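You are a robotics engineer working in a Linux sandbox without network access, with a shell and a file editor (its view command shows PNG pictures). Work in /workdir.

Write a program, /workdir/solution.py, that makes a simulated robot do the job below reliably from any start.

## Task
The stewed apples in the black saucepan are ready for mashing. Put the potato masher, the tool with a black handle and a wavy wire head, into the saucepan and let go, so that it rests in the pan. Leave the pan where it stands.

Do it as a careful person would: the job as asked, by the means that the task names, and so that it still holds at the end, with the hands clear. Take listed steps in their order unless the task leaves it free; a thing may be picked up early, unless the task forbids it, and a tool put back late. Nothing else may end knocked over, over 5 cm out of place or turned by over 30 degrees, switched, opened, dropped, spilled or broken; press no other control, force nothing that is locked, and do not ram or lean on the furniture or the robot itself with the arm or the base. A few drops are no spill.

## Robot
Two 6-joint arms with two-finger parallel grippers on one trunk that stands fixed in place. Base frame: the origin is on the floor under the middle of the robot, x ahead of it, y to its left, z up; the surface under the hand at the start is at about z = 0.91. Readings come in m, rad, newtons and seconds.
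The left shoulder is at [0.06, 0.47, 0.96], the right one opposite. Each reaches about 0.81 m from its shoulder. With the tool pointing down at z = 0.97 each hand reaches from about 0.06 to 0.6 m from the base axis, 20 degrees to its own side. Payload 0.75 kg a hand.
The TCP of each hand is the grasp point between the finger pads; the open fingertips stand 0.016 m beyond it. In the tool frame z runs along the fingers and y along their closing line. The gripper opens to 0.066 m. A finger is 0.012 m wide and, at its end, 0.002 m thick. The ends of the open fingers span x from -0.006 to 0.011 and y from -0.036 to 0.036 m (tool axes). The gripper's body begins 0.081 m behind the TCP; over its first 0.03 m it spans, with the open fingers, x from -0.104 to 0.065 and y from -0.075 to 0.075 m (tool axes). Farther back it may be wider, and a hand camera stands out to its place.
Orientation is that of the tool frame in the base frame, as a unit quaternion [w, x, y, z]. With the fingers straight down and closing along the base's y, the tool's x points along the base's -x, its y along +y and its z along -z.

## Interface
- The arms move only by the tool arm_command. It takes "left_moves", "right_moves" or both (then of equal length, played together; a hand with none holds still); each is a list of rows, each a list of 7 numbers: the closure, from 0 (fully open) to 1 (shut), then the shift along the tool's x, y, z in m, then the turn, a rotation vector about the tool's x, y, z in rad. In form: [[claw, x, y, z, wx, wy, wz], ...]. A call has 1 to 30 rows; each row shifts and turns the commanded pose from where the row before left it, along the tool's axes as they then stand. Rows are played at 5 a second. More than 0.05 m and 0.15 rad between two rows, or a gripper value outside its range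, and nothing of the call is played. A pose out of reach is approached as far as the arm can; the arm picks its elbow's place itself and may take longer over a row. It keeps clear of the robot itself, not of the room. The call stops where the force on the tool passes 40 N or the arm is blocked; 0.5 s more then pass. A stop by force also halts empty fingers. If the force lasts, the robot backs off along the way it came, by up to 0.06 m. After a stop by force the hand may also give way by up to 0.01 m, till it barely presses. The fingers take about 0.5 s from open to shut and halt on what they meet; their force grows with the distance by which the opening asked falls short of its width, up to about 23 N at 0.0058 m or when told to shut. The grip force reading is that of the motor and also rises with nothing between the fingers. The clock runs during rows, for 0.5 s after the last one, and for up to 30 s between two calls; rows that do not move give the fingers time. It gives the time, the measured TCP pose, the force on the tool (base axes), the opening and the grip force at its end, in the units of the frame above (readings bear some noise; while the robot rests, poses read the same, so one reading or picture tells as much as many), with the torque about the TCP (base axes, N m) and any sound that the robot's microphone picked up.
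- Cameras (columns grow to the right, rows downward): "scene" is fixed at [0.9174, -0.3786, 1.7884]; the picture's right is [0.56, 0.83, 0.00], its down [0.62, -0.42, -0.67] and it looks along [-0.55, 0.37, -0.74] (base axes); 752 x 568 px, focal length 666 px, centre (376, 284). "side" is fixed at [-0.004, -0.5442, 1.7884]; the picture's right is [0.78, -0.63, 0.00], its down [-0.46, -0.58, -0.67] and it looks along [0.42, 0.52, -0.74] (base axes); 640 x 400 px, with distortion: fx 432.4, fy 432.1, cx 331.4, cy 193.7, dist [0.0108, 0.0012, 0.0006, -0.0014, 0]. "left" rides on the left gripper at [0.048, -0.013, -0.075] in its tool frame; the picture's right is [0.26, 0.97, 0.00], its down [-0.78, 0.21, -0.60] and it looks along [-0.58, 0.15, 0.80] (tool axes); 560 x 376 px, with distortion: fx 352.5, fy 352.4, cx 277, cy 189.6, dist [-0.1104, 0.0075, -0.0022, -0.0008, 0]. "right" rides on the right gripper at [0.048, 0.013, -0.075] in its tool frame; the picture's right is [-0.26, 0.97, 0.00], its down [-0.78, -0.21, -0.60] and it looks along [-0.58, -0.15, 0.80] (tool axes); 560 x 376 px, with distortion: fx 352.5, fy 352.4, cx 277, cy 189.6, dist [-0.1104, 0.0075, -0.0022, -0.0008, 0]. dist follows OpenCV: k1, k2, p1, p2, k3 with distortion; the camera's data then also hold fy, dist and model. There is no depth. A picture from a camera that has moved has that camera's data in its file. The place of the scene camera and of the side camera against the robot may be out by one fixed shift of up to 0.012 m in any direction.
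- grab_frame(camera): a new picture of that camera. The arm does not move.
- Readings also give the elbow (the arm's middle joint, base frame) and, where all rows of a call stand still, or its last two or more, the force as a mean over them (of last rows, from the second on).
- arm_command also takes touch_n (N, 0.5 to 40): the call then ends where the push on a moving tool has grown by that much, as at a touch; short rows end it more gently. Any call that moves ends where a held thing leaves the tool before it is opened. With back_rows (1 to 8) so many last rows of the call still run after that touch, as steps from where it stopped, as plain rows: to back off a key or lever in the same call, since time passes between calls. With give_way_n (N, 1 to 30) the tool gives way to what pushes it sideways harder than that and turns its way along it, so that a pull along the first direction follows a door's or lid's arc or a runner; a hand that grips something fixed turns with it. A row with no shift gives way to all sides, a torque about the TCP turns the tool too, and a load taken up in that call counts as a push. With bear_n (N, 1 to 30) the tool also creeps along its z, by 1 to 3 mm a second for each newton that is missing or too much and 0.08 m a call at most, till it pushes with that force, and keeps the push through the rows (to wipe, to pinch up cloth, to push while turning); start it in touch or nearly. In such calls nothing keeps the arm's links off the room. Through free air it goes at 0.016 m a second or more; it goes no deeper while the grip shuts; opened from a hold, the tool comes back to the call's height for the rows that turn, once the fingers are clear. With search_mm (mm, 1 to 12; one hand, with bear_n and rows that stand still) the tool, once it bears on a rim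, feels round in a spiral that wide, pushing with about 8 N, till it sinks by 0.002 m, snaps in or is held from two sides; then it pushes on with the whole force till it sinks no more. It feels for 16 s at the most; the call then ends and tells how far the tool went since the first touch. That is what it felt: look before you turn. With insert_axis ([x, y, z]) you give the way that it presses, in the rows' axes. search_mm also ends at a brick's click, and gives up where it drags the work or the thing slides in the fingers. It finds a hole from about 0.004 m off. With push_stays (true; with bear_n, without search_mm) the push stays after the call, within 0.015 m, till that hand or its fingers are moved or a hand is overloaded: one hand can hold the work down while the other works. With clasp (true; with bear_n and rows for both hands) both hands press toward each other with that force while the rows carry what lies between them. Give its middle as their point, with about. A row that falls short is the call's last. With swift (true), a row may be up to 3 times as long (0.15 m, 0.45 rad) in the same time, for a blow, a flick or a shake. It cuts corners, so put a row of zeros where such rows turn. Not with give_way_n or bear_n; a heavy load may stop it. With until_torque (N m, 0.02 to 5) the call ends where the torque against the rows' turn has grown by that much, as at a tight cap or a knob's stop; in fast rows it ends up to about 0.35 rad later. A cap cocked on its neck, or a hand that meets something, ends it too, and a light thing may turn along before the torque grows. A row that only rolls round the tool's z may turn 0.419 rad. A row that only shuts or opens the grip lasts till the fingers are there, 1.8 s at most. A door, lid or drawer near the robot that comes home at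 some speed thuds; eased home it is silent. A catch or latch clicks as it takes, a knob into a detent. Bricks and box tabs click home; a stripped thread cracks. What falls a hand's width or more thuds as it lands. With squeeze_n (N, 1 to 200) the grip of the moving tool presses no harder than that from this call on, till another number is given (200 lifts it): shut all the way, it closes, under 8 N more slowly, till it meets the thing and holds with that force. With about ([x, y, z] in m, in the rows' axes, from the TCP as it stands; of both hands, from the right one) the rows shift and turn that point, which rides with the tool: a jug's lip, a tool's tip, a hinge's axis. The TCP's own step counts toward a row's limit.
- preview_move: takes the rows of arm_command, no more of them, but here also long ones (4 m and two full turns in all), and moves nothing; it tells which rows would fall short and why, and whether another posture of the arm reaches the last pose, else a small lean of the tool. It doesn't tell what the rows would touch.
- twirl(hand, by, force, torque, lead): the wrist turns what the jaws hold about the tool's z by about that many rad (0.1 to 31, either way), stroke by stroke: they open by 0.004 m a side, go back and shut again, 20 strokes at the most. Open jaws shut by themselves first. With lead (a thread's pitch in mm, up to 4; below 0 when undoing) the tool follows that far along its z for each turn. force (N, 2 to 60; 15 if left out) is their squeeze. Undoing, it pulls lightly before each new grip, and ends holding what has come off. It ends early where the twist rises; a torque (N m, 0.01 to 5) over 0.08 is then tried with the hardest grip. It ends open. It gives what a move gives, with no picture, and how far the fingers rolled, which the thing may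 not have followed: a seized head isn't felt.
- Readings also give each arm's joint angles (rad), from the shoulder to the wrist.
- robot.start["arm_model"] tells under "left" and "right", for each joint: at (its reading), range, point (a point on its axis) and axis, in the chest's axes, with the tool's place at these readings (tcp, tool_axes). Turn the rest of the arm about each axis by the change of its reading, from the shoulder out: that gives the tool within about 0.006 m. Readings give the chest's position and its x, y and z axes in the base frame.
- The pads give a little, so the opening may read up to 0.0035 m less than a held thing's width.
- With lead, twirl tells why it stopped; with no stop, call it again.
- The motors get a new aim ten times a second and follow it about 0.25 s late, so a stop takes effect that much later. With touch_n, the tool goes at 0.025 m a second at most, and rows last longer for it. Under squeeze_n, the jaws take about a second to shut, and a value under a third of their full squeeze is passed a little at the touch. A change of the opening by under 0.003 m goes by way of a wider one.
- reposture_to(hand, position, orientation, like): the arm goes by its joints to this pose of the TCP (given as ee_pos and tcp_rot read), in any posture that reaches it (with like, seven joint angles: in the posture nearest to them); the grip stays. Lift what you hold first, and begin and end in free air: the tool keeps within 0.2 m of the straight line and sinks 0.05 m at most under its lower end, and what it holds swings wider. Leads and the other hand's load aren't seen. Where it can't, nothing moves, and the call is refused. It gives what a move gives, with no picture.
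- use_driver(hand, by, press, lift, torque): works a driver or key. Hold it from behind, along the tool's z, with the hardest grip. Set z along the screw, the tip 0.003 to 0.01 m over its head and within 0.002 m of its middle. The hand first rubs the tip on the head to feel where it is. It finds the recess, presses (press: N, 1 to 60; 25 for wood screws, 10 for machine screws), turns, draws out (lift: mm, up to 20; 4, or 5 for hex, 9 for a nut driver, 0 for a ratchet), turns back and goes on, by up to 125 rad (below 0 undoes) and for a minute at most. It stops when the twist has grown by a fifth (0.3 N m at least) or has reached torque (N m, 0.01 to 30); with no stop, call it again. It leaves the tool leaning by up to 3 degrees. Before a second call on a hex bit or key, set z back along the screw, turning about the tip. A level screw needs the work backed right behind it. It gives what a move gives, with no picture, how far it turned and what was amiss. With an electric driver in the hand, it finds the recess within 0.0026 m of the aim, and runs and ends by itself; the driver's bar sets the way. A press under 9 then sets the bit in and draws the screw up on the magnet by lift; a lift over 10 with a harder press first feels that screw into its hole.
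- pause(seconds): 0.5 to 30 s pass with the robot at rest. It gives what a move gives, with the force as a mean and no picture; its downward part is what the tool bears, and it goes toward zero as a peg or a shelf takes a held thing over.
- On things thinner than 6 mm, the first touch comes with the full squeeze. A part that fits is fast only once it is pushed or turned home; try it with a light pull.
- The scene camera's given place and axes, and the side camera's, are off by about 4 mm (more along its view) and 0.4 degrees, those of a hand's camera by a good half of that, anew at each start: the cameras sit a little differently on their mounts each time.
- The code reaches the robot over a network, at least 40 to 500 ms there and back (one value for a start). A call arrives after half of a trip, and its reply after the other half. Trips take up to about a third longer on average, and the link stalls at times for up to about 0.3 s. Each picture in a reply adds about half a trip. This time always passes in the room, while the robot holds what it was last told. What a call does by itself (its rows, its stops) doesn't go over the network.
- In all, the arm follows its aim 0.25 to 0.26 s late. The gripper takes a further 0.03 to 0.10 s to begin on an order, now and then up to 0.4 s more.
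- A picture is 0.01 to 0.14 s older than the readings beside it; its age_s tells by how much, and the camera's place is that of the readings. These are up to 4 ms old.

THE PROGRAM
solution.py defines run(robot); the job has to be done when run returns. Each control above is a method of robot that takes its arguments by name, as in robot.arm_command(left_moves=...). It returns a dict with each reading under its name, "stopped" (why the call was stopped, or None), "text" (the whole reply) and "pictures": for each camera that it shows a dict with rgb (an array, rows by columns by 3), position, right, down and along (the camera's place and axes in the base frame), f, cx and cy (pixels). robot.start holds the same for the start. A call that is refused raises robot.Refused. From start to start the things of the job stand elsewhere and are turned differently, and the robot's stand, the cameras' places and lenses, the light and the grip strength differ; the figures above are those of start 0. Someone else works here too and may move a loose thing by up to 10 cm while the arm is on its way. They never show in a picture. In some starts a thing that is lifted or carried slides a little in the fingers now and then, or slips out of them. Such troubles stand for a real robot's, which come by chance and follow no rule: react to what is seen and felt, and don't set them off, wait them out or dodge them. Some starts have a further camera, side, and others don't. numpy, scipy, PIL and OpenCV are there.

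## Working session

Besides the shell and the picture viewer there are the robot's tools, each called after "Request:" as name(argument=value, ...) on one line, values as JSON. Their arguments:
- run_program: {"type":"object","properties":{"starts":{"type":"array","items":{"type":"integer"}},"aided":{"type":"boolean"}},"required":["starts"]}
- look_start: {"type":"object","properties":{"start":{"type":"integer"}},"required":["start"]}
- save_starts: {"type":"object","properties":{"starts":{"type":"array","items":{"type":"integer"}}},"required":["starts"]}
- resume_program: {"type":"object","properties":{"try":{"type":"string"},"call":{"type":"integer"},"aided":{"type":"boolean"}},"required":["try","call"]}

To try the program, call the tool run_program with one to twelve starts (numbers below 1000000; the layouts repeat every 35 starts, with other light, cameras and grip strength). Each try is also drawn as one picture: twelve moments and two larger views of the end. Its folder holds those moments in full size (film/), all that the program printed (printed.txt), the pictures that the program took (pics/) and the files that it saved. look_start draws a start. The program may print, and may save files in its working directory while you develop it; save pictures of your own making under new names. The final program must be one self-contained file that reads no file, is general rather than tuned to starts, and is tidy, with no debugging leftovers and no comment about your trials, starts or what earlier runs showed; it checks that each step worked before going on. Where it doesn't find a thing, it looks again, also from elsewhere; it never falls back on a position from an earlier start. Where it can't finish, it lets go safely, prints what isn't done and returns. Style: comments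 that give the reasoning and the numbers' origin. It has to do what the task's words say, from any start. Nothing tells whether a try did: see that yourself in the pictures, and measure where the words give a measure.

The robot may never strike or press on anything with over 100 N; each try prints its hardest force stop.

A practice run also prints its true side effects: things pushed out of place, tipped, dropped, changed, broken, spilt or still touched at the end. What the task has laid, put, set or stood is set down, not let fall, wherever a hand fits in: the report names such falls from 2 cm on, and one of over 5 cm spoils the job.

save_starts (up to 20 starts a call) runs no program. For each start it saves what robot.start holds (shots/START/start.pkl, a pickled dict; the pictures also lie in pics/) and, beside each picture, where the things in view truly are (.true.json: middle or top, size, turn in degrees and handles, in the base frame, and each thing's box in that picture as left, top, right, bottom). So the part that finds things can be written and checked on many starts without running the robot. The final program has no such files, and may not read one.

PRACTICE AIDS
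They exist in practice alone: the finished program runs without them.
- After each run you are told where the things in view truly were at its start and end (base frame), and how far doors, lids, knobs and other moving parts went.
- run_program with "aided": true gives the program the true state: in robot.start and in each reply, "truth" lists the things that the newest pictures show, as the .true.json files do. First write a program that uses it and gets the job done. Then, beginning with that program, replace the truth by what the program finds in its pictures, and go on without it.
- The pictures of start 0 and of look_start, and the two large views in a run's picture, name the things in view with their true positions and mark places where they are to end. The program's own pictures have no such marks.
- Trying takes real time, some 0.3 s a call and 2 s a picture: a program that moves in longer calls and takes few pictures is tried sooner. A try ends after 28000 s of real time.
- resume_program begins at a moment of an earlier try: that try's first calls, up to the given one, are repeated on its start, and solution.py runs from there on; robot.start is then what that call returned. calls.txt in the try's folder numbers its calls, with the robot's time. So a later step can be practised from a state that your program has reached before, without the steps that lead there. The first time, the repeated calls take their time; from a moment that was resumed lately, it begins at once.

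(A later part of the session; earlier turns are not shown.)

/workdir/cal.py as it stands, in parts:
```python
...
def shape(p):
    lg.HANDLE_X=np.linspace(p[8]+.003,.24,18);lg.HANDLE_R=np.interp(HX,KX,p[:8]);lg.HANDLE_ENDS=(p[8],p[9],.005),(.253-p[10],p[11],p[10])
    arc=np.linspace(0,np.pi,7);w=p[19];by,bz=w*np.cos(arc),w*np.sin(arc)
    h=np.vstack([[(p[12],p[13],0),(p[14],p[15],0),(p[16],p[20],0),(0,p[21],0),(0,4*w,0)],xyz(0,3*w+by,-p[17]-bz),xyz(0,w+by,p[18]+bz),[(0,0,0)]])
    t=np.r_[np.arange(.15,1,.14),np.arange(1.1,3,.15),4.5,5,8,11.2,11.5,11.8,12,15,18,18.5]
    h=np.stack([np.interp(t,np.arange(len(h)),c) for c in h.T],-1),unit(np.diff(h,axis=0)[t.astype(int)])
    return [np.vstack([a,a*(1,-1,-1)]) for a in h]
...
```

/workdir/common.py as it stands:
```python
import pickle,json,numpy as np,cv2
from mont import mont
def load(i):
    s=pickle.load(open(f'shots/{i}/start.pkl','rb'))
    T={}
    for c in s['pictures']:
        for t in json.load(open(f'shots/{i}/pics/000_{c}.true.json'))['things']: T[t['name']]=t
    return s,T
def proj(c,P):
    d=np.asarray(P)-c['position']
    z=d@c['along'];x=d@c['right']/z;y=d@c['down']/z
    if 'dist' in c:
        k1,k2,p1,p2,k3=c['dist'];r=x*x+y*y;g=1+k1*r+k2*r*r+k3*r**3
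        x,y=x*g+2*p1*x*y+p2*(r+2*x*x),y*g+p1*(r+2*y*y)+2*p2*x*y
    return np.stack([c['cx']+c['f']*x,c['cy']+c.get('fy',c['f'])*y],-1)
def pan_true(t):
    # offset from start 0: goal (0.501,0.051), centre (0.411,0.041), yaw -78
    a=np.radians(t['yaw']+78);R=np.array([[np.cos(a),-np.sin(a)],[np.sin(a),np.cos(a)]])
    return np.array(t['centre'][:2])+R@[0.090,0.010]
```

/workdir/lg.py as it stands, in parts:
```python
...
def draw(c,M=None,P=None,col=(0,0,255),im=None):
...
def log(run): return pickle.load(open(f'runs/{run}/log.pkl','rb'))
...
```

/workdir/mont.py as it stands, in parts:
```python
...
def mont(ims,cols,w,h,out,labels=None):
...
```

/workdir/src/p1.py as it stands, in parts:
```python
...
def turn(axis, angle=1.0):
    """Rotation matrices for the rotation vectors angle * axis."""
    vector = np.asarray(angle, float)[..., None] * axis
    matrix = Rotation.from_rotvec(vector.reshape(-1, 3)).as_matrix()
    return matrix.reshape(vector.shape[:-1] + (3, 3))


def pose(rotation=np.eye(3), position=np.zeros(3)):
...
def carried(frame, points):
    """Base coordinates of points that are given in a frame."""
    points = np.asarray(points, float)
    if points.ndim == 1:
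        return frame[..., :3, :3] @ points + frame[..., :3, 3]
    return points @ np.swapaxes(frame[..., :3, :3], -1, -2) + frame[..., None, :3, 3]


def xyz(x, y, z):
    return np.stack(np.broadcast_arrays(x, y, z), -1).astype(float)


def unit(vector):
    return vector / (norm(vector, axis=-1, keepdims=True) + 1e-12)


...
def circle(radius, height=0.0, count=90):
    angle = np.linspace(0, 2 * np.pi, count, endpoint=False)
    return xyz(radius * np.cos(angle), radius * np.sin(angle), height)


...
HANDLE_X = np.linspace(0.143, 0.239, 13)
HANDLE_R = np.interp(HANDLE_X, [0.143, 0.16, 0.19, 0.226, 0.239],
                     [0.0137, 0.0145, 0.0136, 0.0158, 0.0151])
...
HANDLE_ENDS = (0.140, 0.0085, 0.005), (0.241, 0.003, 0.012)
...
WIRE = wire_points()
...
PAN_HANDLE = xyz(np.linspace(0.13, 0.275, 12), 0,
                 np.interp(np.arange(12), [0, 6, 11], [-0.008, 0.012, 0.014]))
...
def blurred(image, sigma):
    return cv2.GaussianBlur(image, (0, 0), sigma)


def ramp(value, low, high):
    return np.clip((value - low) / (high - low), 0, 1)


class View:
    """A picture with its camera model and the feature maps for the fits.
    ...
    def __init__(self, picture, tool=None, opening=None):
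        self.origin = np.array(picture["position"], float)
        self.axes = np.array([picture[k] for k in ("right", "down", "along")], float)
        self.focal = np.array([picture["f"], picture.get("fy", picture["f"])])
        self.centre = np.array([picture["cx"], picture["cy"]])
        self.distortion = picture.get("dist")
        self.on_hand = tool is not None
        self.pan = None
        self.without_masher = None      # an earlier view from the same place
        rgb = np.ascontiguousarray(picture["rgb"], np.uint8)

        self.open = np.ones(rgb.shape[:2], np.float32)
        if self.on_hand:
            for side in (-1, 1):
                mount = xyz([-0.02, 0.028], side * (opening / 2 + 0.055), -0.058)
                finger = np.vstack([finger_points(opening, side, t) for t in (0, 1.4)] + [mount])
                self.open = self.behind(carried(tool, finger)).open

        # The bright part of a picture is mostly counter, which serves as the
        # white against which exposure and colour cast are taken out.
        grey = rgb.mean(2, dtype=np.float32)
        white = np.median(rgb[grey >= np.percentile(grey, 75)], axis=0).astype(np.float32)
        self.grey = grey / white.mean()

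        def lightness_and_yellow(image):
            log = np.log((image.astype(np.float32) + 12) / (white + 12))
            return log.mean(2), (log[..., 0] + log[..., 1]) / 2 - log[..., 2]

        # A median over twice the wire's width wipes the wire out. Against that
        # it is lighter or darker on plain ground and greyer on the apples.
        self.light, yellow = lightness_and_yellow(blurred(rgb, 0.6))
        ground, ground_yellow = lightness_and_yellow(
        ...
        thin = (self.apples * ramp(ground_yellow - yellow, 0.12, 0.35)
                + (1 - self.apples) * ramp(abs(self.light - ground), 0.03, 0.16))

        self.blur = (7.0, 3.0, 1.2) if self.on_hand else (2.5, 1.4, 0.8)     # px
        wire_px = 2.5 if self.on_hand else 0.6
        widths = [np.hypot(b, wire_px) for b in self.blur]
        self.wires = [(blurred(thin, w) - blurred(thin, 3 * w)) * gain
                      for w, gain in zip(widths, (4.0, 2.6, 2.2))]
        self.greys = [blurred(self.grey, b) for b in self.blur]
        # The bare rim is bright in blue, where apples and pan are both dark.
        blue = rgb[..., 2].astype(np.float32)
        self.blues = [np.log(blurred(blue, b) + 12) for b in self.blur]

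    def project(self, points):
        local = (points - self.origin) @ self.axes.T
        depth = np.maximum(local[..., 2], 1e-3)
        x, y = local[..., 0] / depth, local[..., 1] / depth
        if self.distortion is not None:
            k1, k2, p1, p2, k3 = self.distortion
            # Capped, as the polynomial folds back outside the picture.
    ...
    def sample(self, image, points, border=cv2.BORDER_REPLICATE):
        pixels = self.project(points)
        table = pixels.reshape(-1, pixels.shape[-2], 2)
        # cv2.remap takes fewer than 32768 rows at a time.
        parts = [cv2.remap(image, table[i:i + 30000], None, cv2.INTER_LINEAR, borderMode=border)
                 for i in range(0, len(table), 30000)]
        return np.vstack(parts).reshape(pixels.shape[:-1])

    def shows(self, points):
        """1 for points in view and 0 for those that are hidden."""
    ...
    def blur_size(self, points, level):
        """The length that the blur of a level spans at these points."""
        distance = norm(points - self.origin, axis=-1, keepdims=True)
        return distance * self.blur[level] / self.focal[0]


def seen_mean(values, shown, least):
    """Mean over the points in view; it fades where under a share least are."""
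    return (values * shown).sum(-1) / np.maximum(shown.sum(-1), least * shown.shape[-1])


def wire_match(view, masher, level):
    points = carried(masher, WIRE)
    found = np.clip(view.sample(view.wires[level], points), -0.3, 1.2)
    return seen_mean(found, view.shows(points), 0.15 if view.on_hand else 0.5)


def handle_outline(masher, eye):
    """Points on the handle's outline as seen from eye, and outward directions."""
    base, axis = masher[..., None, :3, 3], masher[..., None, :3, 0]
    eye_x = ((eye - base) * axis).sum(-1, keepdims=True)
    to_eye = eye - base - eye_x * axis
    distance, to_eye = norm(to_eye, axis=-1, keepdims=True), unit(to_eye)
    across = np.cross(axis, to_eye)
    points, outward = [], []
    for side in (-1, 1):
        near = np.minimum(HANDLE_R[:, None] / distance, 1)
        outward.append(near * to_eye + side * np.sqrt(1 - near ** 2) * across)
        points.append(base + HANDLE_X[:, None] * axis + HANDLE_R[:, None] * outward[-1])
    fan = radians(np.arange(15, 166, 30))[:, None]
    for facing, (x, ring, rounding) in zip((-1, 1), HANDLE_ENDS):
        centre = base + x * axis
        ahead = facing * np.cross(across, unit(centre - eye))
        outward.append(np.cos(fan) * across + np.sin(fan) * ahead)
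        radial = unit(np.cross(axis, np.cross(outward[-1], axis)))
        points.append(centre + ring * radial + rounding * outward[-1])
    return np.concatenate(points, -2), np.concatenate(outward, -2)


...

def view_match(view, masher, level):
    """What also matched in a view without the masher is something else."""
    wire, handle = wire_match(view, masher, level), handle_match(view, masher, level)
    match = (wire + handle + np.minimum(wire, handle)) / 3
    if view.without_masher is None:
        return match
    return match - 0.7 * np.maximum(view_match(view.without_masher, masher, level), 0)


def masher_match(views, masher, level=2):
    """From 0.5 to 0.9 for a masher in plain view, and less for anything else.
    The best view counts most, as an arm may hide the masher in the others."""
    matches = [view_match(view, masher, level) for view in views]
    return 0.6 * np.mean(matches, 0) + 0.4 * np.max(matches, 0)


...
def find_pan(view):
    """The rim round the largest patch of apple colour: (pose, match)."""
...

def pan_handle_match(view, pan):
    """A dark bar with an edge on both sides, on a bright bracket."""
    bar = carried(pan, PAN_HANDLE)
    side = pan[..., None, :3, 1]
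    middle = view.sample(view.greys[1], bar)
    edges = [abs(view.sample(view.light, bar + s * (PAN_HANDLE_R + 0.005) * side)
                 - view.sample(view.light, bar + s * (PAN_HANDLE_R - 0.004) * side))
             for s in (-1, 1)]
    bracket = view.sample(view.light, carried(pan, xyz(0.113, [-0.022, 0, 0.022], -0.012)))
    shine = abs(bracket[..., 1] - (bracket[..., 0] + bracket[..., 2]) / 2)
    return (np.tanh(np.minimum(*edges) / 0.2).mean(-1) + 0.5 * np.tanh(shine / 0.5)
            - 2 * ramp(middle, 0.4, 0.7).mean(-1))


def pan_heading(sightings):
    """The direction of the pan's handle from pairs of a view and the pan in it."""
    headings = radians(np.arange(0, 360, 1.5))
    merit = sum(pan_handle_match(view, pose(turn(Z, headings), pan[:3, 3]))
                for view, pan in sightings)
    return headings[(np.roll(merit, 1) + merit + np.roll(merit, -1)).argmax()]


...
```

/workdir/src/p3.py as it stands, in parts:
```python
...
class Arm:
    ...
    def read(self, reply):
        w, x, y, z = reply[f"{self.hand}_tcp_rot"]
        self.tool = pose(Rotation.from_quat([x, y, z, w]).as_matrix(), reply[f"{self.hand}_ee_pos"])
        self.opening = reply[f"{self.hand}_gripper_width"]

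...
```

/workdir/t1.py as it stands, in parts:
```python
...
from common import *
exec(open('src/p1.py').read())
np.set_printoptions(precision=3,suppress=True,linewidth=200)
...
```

View /workdir/v/z.png

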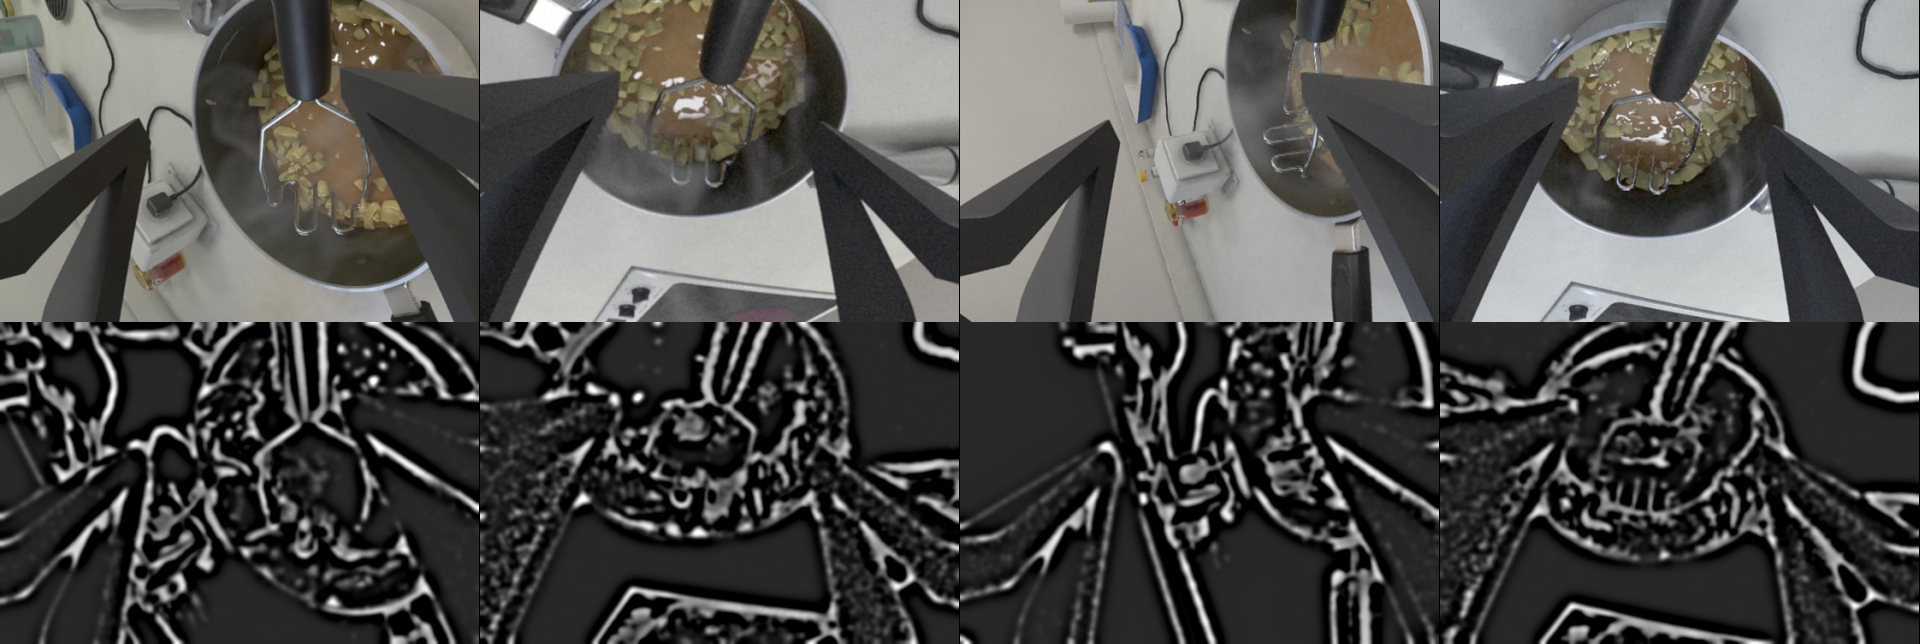

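```bash
cd /workdir; cp src/p1.py src/p1_old.py; python - <<'EOF'
s=open('src/p1.py').read()
s=s.replace("        self.without_masher = None      # an earlier view from the same place\n","")
i=s.index('def view_match');j=s.index('def masher_match')
s=s[:i]+s[j:]
s=s.replace('''    matches = [view_match(view, masher, level) for view in views]
''','''    matches = []
    for view in views:
        wire, handle = wire_match(view, masher, level), handle_match(view, masher, level)
        matches.append((wire + handle + np.minimum(wire, handle)) / 3)
''')
s=s.replace("        self.grey = grey / white.mean()\n","")
s=s.replace('''        self.greys = [blurred(self.grey, b) for b in self.blur]
''','''        # Apples count as light ground behind the black handle.
        self.grey = grey / white.mean() + 0.5 * ramp(yellow, 0.25, 0.5)
        self.greys = [blurred(self.grey, b) for b in self.blur]
''')
s=s.replace('''        self.blues = [np.log(blurred(blue, b) + 12) for b in self.blur]
''','''        self.blues = [np.log(blurred(blue, b) + 12) for b in self.blur]
        # The direction of edges, as a doubled angle so that a wire's two add up.
        fine = np.log(blurred(blue, 0.7) + 0.25 * white[2])
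        dx, dy = cv2.Sobel(fine, -1, 1, 0) / 8, cv2.Sobel(fine, -1, 0, 1) / 8
        edges = np.dstack([dy * dy - dx * dx, -2 * dx * dy]) / (dx * dx + dy * dy + 0.03 ** 2)[..., None]
        self.wires = [np.dstack([wires, gain * blurred(edges, b)])
                      for wires, b, gain in zip(self.wires, self.blur, (2.2, 1.6, 1.4))]
''')
i=s.index('def wire_match');j=s.index('def handle_outline')
s=s[:i]+'''def wire_match(view, masher, level):
    """How well something thin lies under the wire and runs its way."""
    points = carried(masher, WIRE)
    thin, straight, slant = np.moveaxis(view.sample(view.wires[level], points), -1, 0)
    u, v = np.moveaxis(unit(np.gradient(view.project(points), axis=-2)), -1, 0)
    aligned = straight * (u * u - v * v) + slant * 2 * u * v
    found = (np.clip(thin, -0.3, 1.2) + np.clip(aligned, -0.3, 1.2)) / 2
    return seen_mean(found, view.shows(points), 0.15 if view.on_hand else 0.5)


'''+s[j:]
s=s.replace("reshape(pixels.shape[:-1])","reshape(pixels.shape[:-1] + image.shape[2:])")
i=s.index('def handle_outline');j=s.index('def masher_match')
s=s[:i]+'''def handle_outline(masher, eye, side):
    """Points on one side of the handle's outline as seen from eye, and the
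    outward directions there."""
    base, axis = masher[..., None, :3, 3], masher[..., None, :3, 0]
    to_eye = np.cross(axis, np.cross(eye - base, axis))
    near = np.minimum(HANDLE_R[:, None] / norm(to_eye, axis=-1, keepdims=True), 1)
    across = unit(np.cross(axis, to_eye))
    outward = [near * unit(to_eye) + side * np.sqrt(1 - near ** 2) * across]
    points = [base + HANDLE_X[:, None] * axis + HANDLE_R[:, None] * outward[0]]
    fan = radians([[15], [45], [75]])
    for facing, (x, ring, rounding) in zip((-1, 1), HANDLE_ENDS):
        centre = base + x * axis
        ahead = facing * np.cross(across, unit(centre - eye))
        outward.append(side * np.cos(fan) * across + np.sin(fan) * ahead)
        radial = unit(np.cross(axis, np.cross(outward[-1], axis)))
        points.append(centre + ring * radial + rounding * outward[-1])
    return np.concatenate(points, -2), np.concatenate(outward, -2)


def handle_match(view, masher, level):
    """How well the handle's outline parts dark inside from lighter outside.
    An edge that lacks its partner on the other side counts half."""
    contrast, shown = [], []
    for side in (-1, 1):
        outline, outward = handle_outline(masher, view.origin, side)
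        step = 1.5 * view.blur_size(outline, level) * outward
        inside = view.sample(view.greys[level], outline - step)
        outside = view.sample(view.greys[level], outline + step)
        contrast.append(np.clip(1.7 * (outside - inside) / (outside + 0.08), -0.2, 1.2))
        shown.append(view.shows(outline + step))
    excess = (contrast[0] - contrast[1]) * shown[0] * shown[1] / 2
    contrast = [contrast[0] - np.maximum(excess, 0), contrast[1] + np.minimum(excess, 0)]
    return seen_mean(np.concatenate(contrast, -1), np.concatenate(shown, -1),
                     0.3 if view.on_hand else 0.8)


'''+s[j:]
open('src/p1.py','w').write(s)
EOF
export OMP_NUM_THREADS=1 OPENBLAS_NUM_THREADS=1; time python t5.py -1 006 007 008; python t1.py
```

```text
006_start105  z 931 0.63>0.57 e 15 | 0.66>0.59 e 16 | rim 0.20 e364
006_start140  z1018 0.37>0.27 e153 | 0.45>0.37 e 96 | rim 0.52 e  8
006_start175  z 932 0.67>0.47 e 17 | 0.35>0.25 e315 | rim 0.32 e359
006_start210  z1012 0.41>0.29 e271 | 0.43>0.31 e 92 | rim 0.54 e 10
006_start35   z 930 0.53>0.44 e 14 | 0.46>0.46 e 16 | rim 0.27 e321
006_start70   z 930 0.32>0.31 e 18 | 0.49>0.37 e 14 | rim 0.27 e356
007_start0    z1012 0.25>0.19 e444 | 0.54>0.39 e261 | rim 0.53 e  9 | hand 0.52 0.55 e  6
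007_start11   z 939 0.83>0.70 e  7 | 0.52>0.71 e  5 | rim 0.19 e220
007_start13   z 939 0.54>0.54 e  7 | 0.57>0.54 e  7 | rim 0.33 e470
007_start22   z1016 0.32>0.23 e227 | 0.25>0.19 e644 | rim 0.49 e  9 | hand 0.33 0.38 e136
008_start10   z1014 0.41>0.31 e101 | 0.42>0.31 e703 | rim 0.52 e 12 | hand 0.00 0.00 e 67
008_start11   z1016 0.20>0.16 e312 | 0.38>0.29 e348 | rim 0.41 e  7 | hand 0.54 0.56 e  3
008_start12   z1010 0.52>0.44 e183 | 0.44>0.34 e586 | rim 0.39 e128 | hand 0.00 0.17 e115
008_start13   z1018 0.50>0.35 e255 | 0.37>0.26 e222 | rim 0.43 e  8 | hand 0.16 0.34 e210
008_start19   z1014 0.22>0.19 e387 | 0.50>0.40 e195 | rim 0.31 e  7 | hand 0.09 0.26 e134
008_start2    z1018 0.23>0.20 e366 | 0.43>0.30 e356 | rim 0.50 e 17 | hand 0.30 0.43 e 64
008_start26   z1018 0.36>0.25 e206 | 0.32>0.23 e1232 | rim 0.48 e 14 | hand 0.55 0.58 e 11
008_start3    z1016 0.43>0.30 e 84 | 0.55>0.39 e 92 | rim 0.57 e  9 | hand 0.25 0.32 e 87
cam 0 40 
med [-6.193 -0.734  0.157 -0.132  0.66   0.398 -1.466  0.635  0.5    3.59 ] 
std [8.113 6.214 0.499 1.643 0.079 7.459 5.767 0.145 1.392 0.092] 
min [-22.164  -9.934  -1.006  -2.109   0.552 -11.883 -10.255   0.435  -4.5     3.402]
2 [-29.65   0.82  -0.07   1.22   0.59 -16.29   2.71   0.5    1.     3.57]
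6 [-6.73 -1.68 -0.4  -1.01  0.52  2.76 -1.18  0.66  1.    3.44]
13 [-31.96 512.33 -71.93 -38.46   0.46  -0.64   3.82   0.71   1.     3.51]
16 [ -8.98 -17.     0.43  -0.76   0.67  -0.85 -10.4    0.84  37.     3.67]
26 [-15.98  12.24  -0.71   0.36   0.48  -6.62   9.28   0.61  -3.     3.64]
33 [-8.17  1.22 -0.11 -0.52  0.54 -2.09  5.83  0.51  2.    3.61]
35 [-5.08  4.14 -1.11  0.59  0.52  1.4  -3.64  0.5  -0.5   3.68]
cam 1 40 
med [-1.999  2.159  0.29  -0.111  0.629  0.06   0.13   0.539 -0.5    4.056] 
std [5.255 6.195 0.41  1.135 0.053 4.444 4.684 0.111 1.15  0.119] 
min [-11.896 -11.248  -0.553  -1.448   0.565  -9.419 -10.876   0.441  -3.      3.842]
3 [  5.2  -11.56   1.63  -1.93   0.52   7.63  -9.18   0.39   1.     4.03]
4 [195.07 259.13  11.05 -24.64   0.57   5.5   -0.07   0.4    1.     4.1 ]
5 [  2.52 -14.88   0.52  -0.71   0.36   2.32  -4.33   0.53   3.     3.91]
8 [-3.34  3.67  0.31  3.33  0.51 -2.35 -1.21  0.53 -1.    4.06]
9 [-2.15 -5.06 -0.89  0.8   0.55 -2.97  2.04  0.6   1.    4.19]
10 [ 2.35  2.21 -0.81  0.47  0.56 -4.17  4.92  0.4  -1.5   4.2 ]
11 [-8.8   3.38  0.37  1.14  0.52 -2.86 -3.    0.71 56.5   4.07]
27 [-6.78 -7.42  1.14  0.87  0.62 -1.75  0.31  0.78 44.    4.04]
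31 [  7.29 -11.58   0.59  -1.98   0.54   4.98  -4.83   0.51   0.     4.07]
32 [ 5.69  2.53 -0.04  2.68  0.55  6.1   3.01  0.58 -0.5   4.08]
33 [-2.11  0.92 -0.61  1.09  0.54  0.59 -4.41  0.56 -1.    4.1 ]
35 [-2.84 -8.9  -0.39  0.91  0.44  4.92 -1.83  0.46  1.    4.1 ]
real	2m27.820s
user	4m21.836s
sys	0m18.259s
```

```bash
cd /workdir; cat > t6.py <<'EOF'
from lg import *
import os
if not os.path.exists('pans.pkl'):
    pickle.dump({(i,c):find_pan(View(load(i)[0]['pictures'][c]))[0] for i in range(40) for c in('scene','side')},open('pans.pkl','wb'))
PP=pickle.load(open('pans.pkl','rb'));R=[]
for (i,cam),P in PP.items():
    s,T=load(i);c=s['pictures'][cam];v=View(c);H=np.arange(0,360,1.5);h=T['saucepan']['yaw']-112
    m=pan_handle_match(v,pose(turn(Z,radians(H)),P[:3,3]));m=(m+np.roll(m,1)+np.roll(m,-1))/3;ok=abs((H-h+180)%360-180)<8
    im=draw(c,P=P)
    for a,col in((H[ok][m[ok].argmax()],(0,255,0)),(H[~ok][m[~ok].argmax()],(0,0,255))):
        F=pose(turn(Z,radians(a)),P[:3,3])
        for q in v.project(carried(F,np.vstack([PAN_HANDLE,[(.113,0,-.012)]]))): cv2.circle(im,tuple(q.round().astype(int)),1,col,-1)
    u=v.project(P[:3,3]);w=400 if cam=='scene' else 260
    R.append((m[ok].max()-m[~ok].max(),m[ok].max(),f'{i} {cam}',cv2.getRectSubPix(im,(w,w),tuple(map(float,u)))))
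R.sort(key=lambda r:r[0]);print([(r[2],round(float(r[0]),2),round(float(r[1]),2)) for r in R[:12]])
mont([r[3] for r in R[:5]],5,390,390,'v/z.png',[r[2] for r in R])
EOF
export OMP_NUM_THREADS=1 OPENBLAS_NUM_THREADS=1; python t6.py
```

```text
[('11 side', -0.29, 0.5), ('27 side', -0.09, 0.64), ('16 scene', -0.06, 0.61), ('22 side', 0.0, 0.5), ('35 side', 0.03, 0.52), ('6 scene', 0.05, 0.5), ('22 scene', 0.06, 0.61), ('34 scene', 0.09, 0.66), ('20 scene', 0.09, 0.57), ('18 scene', 0.1, 0.85), ('11 scene', 0.11, 0.81), ('32 side', 0.15, 0.52)]
```

View /workdir/v/z.png

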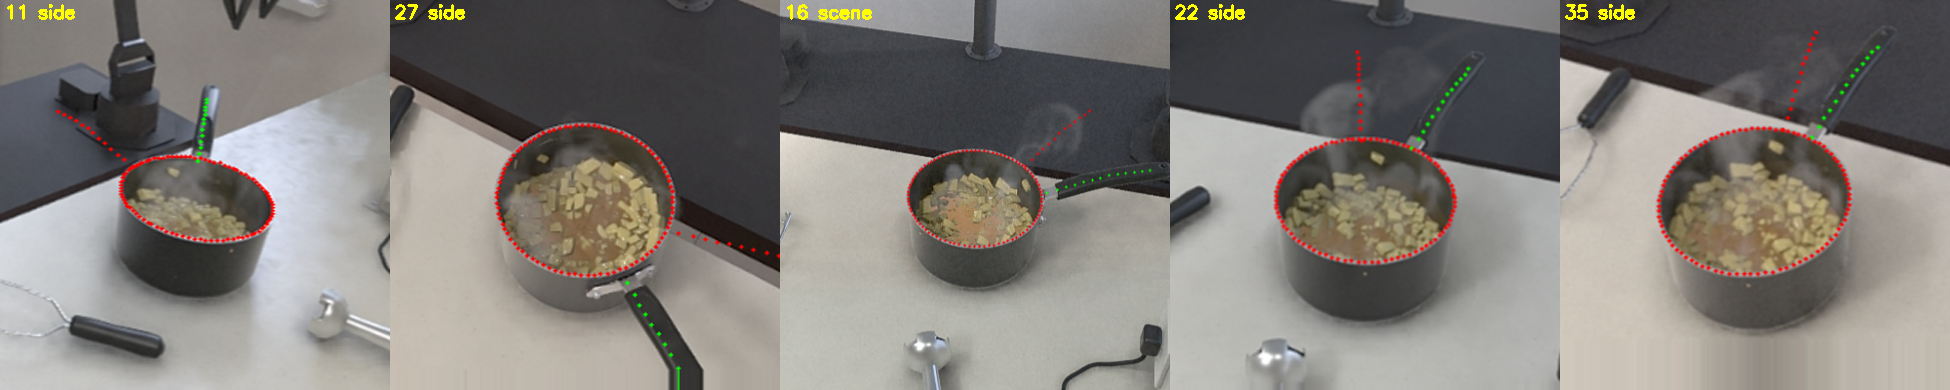

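```bash
cd /workdir; python - <<'EOF'
s=open('src/p1.py').read()
i=s.index('def pan_handle_match');j=s.index('def pan_heading')
s=s[:i]+'''def pan_handle_match(view, pan):
    """A dark bar with a long edge on each side, on a bright bracket."""
    bar = carried(pan, PAN_HANDLE)
    across = unit(np.cross(pan[..., None, :3, 0], bar - view.origin))
    offsets = np.arange(0.006, 0.021, 0.0015)[:, None, None, None]
    edges = []
    for side in (-1, 1):
        light = view.sample(view.light, bar + side * offsets * across)
        edges.append(np.tanh((light[3:] - light[:-3]) / 0.12).mean(-1).max(0))
    middle = view.sample(view.greys[1], bar)
    bracket, grip = view.sample(view.blues[1], carried(pan, xyz([0.116, 0.14], 0, -0.011))).T
    return (np.minimum(*edges) + 0.5 * np.tanh((bracket - grip) / 0.8)
            - 2 * ramp(middle, 0.5, 0.8).mean(-1))


'''+s[j:]
open('src/p1.py','w').write(s)
EOF
export OMP_NUM_THREADS=1 OPENBLAS_NUM_THREADS=1; python t6.py
```

```text
[('5 scene', -0.16, 0.44), ('11 side', -0.16, 0.59), ('32 side', -0.12, 0.45), ('19 side', -0.09, 0.89), ('6 scene', -0.09, 0.62), ('2 scene', -0.08, 0.47), ('18 scene', 0.02, 0.74), ('11 scene', 0.02, 0.7), ('32 scene', 0.03, 0.67), ('35 side', 0.07, 0.67), ('38 scene', 0.11, 0.72), ('19 scene', 0.13, 0.77)]
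```

View /workdir/v/z.png

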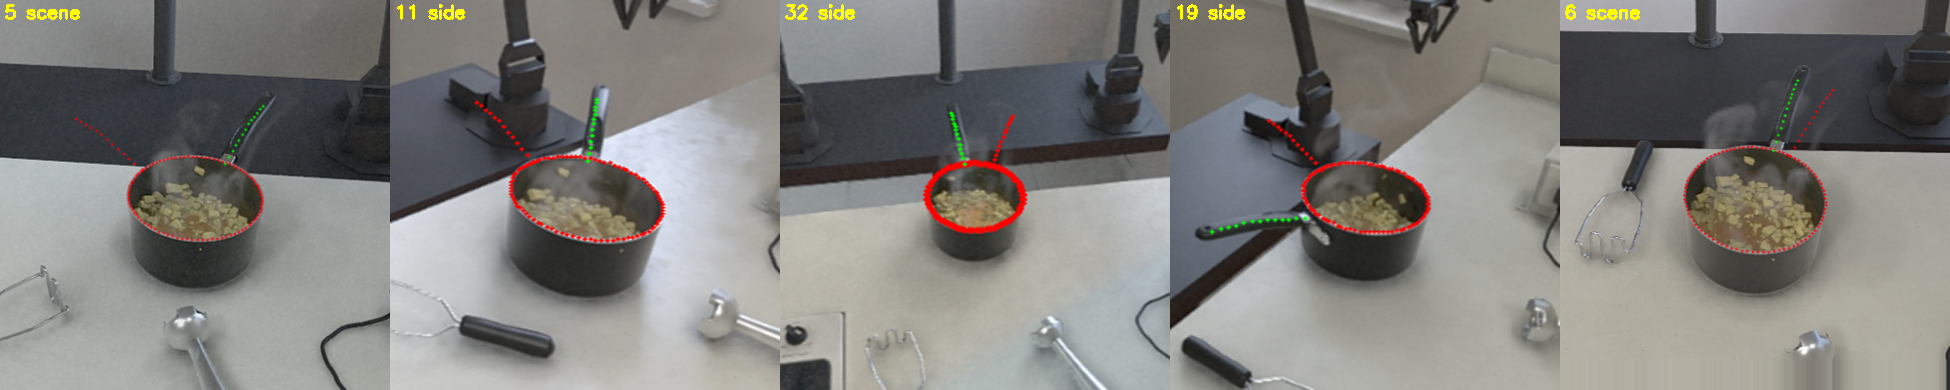

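```bash
cd /workdir; cat > t7.py <<'EOF'
from lg import *
from scipy.optimize import minimize
from scipy.special import logsumexp
import itertools
PP=pickle.load(open('pans.pkl','rb'));F=[];OK=[]
for (i,cam),P in PP.items():
    s,T=load(i);c=s['pictures'][cam];view=View(c);H=np.arange(0,360,1.5);h=T['saucepan']['yaw']-112;pan=pose(turn(Z,radians(H)),P[:3,3])
    B=np.array([np.interp(np.linspace(0,11,34),np.arange(12),x) for x in PAN_HANDLE.T]).T
    bar=carried(pan,B);across=unit(np.cross(pan[...,None,:3,0],bar-view.origin));o=np.arange(-.018,.0181,.002)[:,None,None,None]
    L=view.sample(view.light,bar+o*across);g=np.tanh((L[2:]-L[:-2])/.15);f={}
    m=g.mean(-1);f['signed']=np.minimum((-m[:6]).max(0),m[-6:].max(0));f['abs']=np.minimum(abs(m[:6]).max(0),abs(m[-6:]).max(0));f['coh']=abs(m).mean(0)
    ac=abs(g).mean(0);al=abs(np.tanh(np.diff(L,axis=-1)/.15)).mean(0);f['orient']=ac.mean(-1)-al.mean(-1);f['ormed']=np.median(ac[:,1:]-al,axis=-1)
    b=view.sample(view.blues[1],carried(pan,[(.116,0,-.011),(.116,-.022,-.011),(.116,.022,-.011),(.14,0,-.008)])).T
    f['bside']=np.tanh(np.minimum(abs(b[0]-b[1]),abs(b[0]-b[2]))/.5);f['bgrip']=np.tanh((b[0]-b[3])/.5);f['ball']=np.tanh(np.maximum((b[0]-b[1:]).min(0),0)/.5)
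    f['dark']=-ramp(view.sample(view.greys[1],bar),.5,.8).mean(-1)
    F.append(np.array(list(f.values())).T);OK.append(abs((H-h+180)%360-180)<8)
F=np.array(F);OK=np.array(OK);N=list(f);R=[]
for n in(1,2,3):
  R=[]
  for S in itertools.combinations(range(len(N)),n):
    def loss(w):
        m=F[...,S]@w;return (logsumexp(m,1)-logsumexp(np.where(OK,m,-1e9),1)).mean()+1e-5*w@w
    r=minimize(loss,np.ones(n));m=F[...,S]@r.x;d=np.where(OK,m,-1e9).max(1)-np.where(OK,-1e9,m).max(1)
    R.append((round(r.fun,3),[N[i] for i in S],r.x.round(1),np.sort(d)[:4].round(1)))
  for r in sorted(R,key=lambda r:r[0])[:3]:print(r)
EOF
export OMP_NUM_THREADS=1 OPENBLAS_NUM_THREADS=1; python t7.py
```

```text
(np.float64(0.013), ['signed'], array([30.1]), array([3. , 3.3, 3.5, 4.1]))
(np.float64(0.016), ['abs'], array([32.9]), array([2.2, 3.3, 4.9, 5.4]))
(np.float64(0.026), ['orient'], array([39.]), array([2. , 2.2, 2.2, 3.7]))
(np.float64(0.007), ['signed', 'abs'], array([16.1, 16.3]), array([3.3, 3.6, 3.8, 6.4]))
(np.float64(0.007), ['signed', 'orient'], array([17.9, 14.8]), array([3.7, 3.9, 4.8, 5.7]))
(np.float64(0.007), ['signed', 'ormed'], array([16.9, 15.8]), array([3.4, 4.4, 4.8, 5.7]))
(np.float64(0.005), ['signed', 'abs', 'orient'], array([10.7, 11.1, 11.6]), array([4. , 4.6, 5.8, 6.6]))
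(np.float64(0.005), ['signed', 'abs', 'ormed'], array([10.9, 11.1, 11.7]), array([3.6, 4.5, 5.9, 6.7]))
(np.float64(0.005), ['signed', 'abs', 'bgrip'], array([11.5, 14.5,  3.5]), array([5.2, 5.3, 5.7, 5.7]))
```

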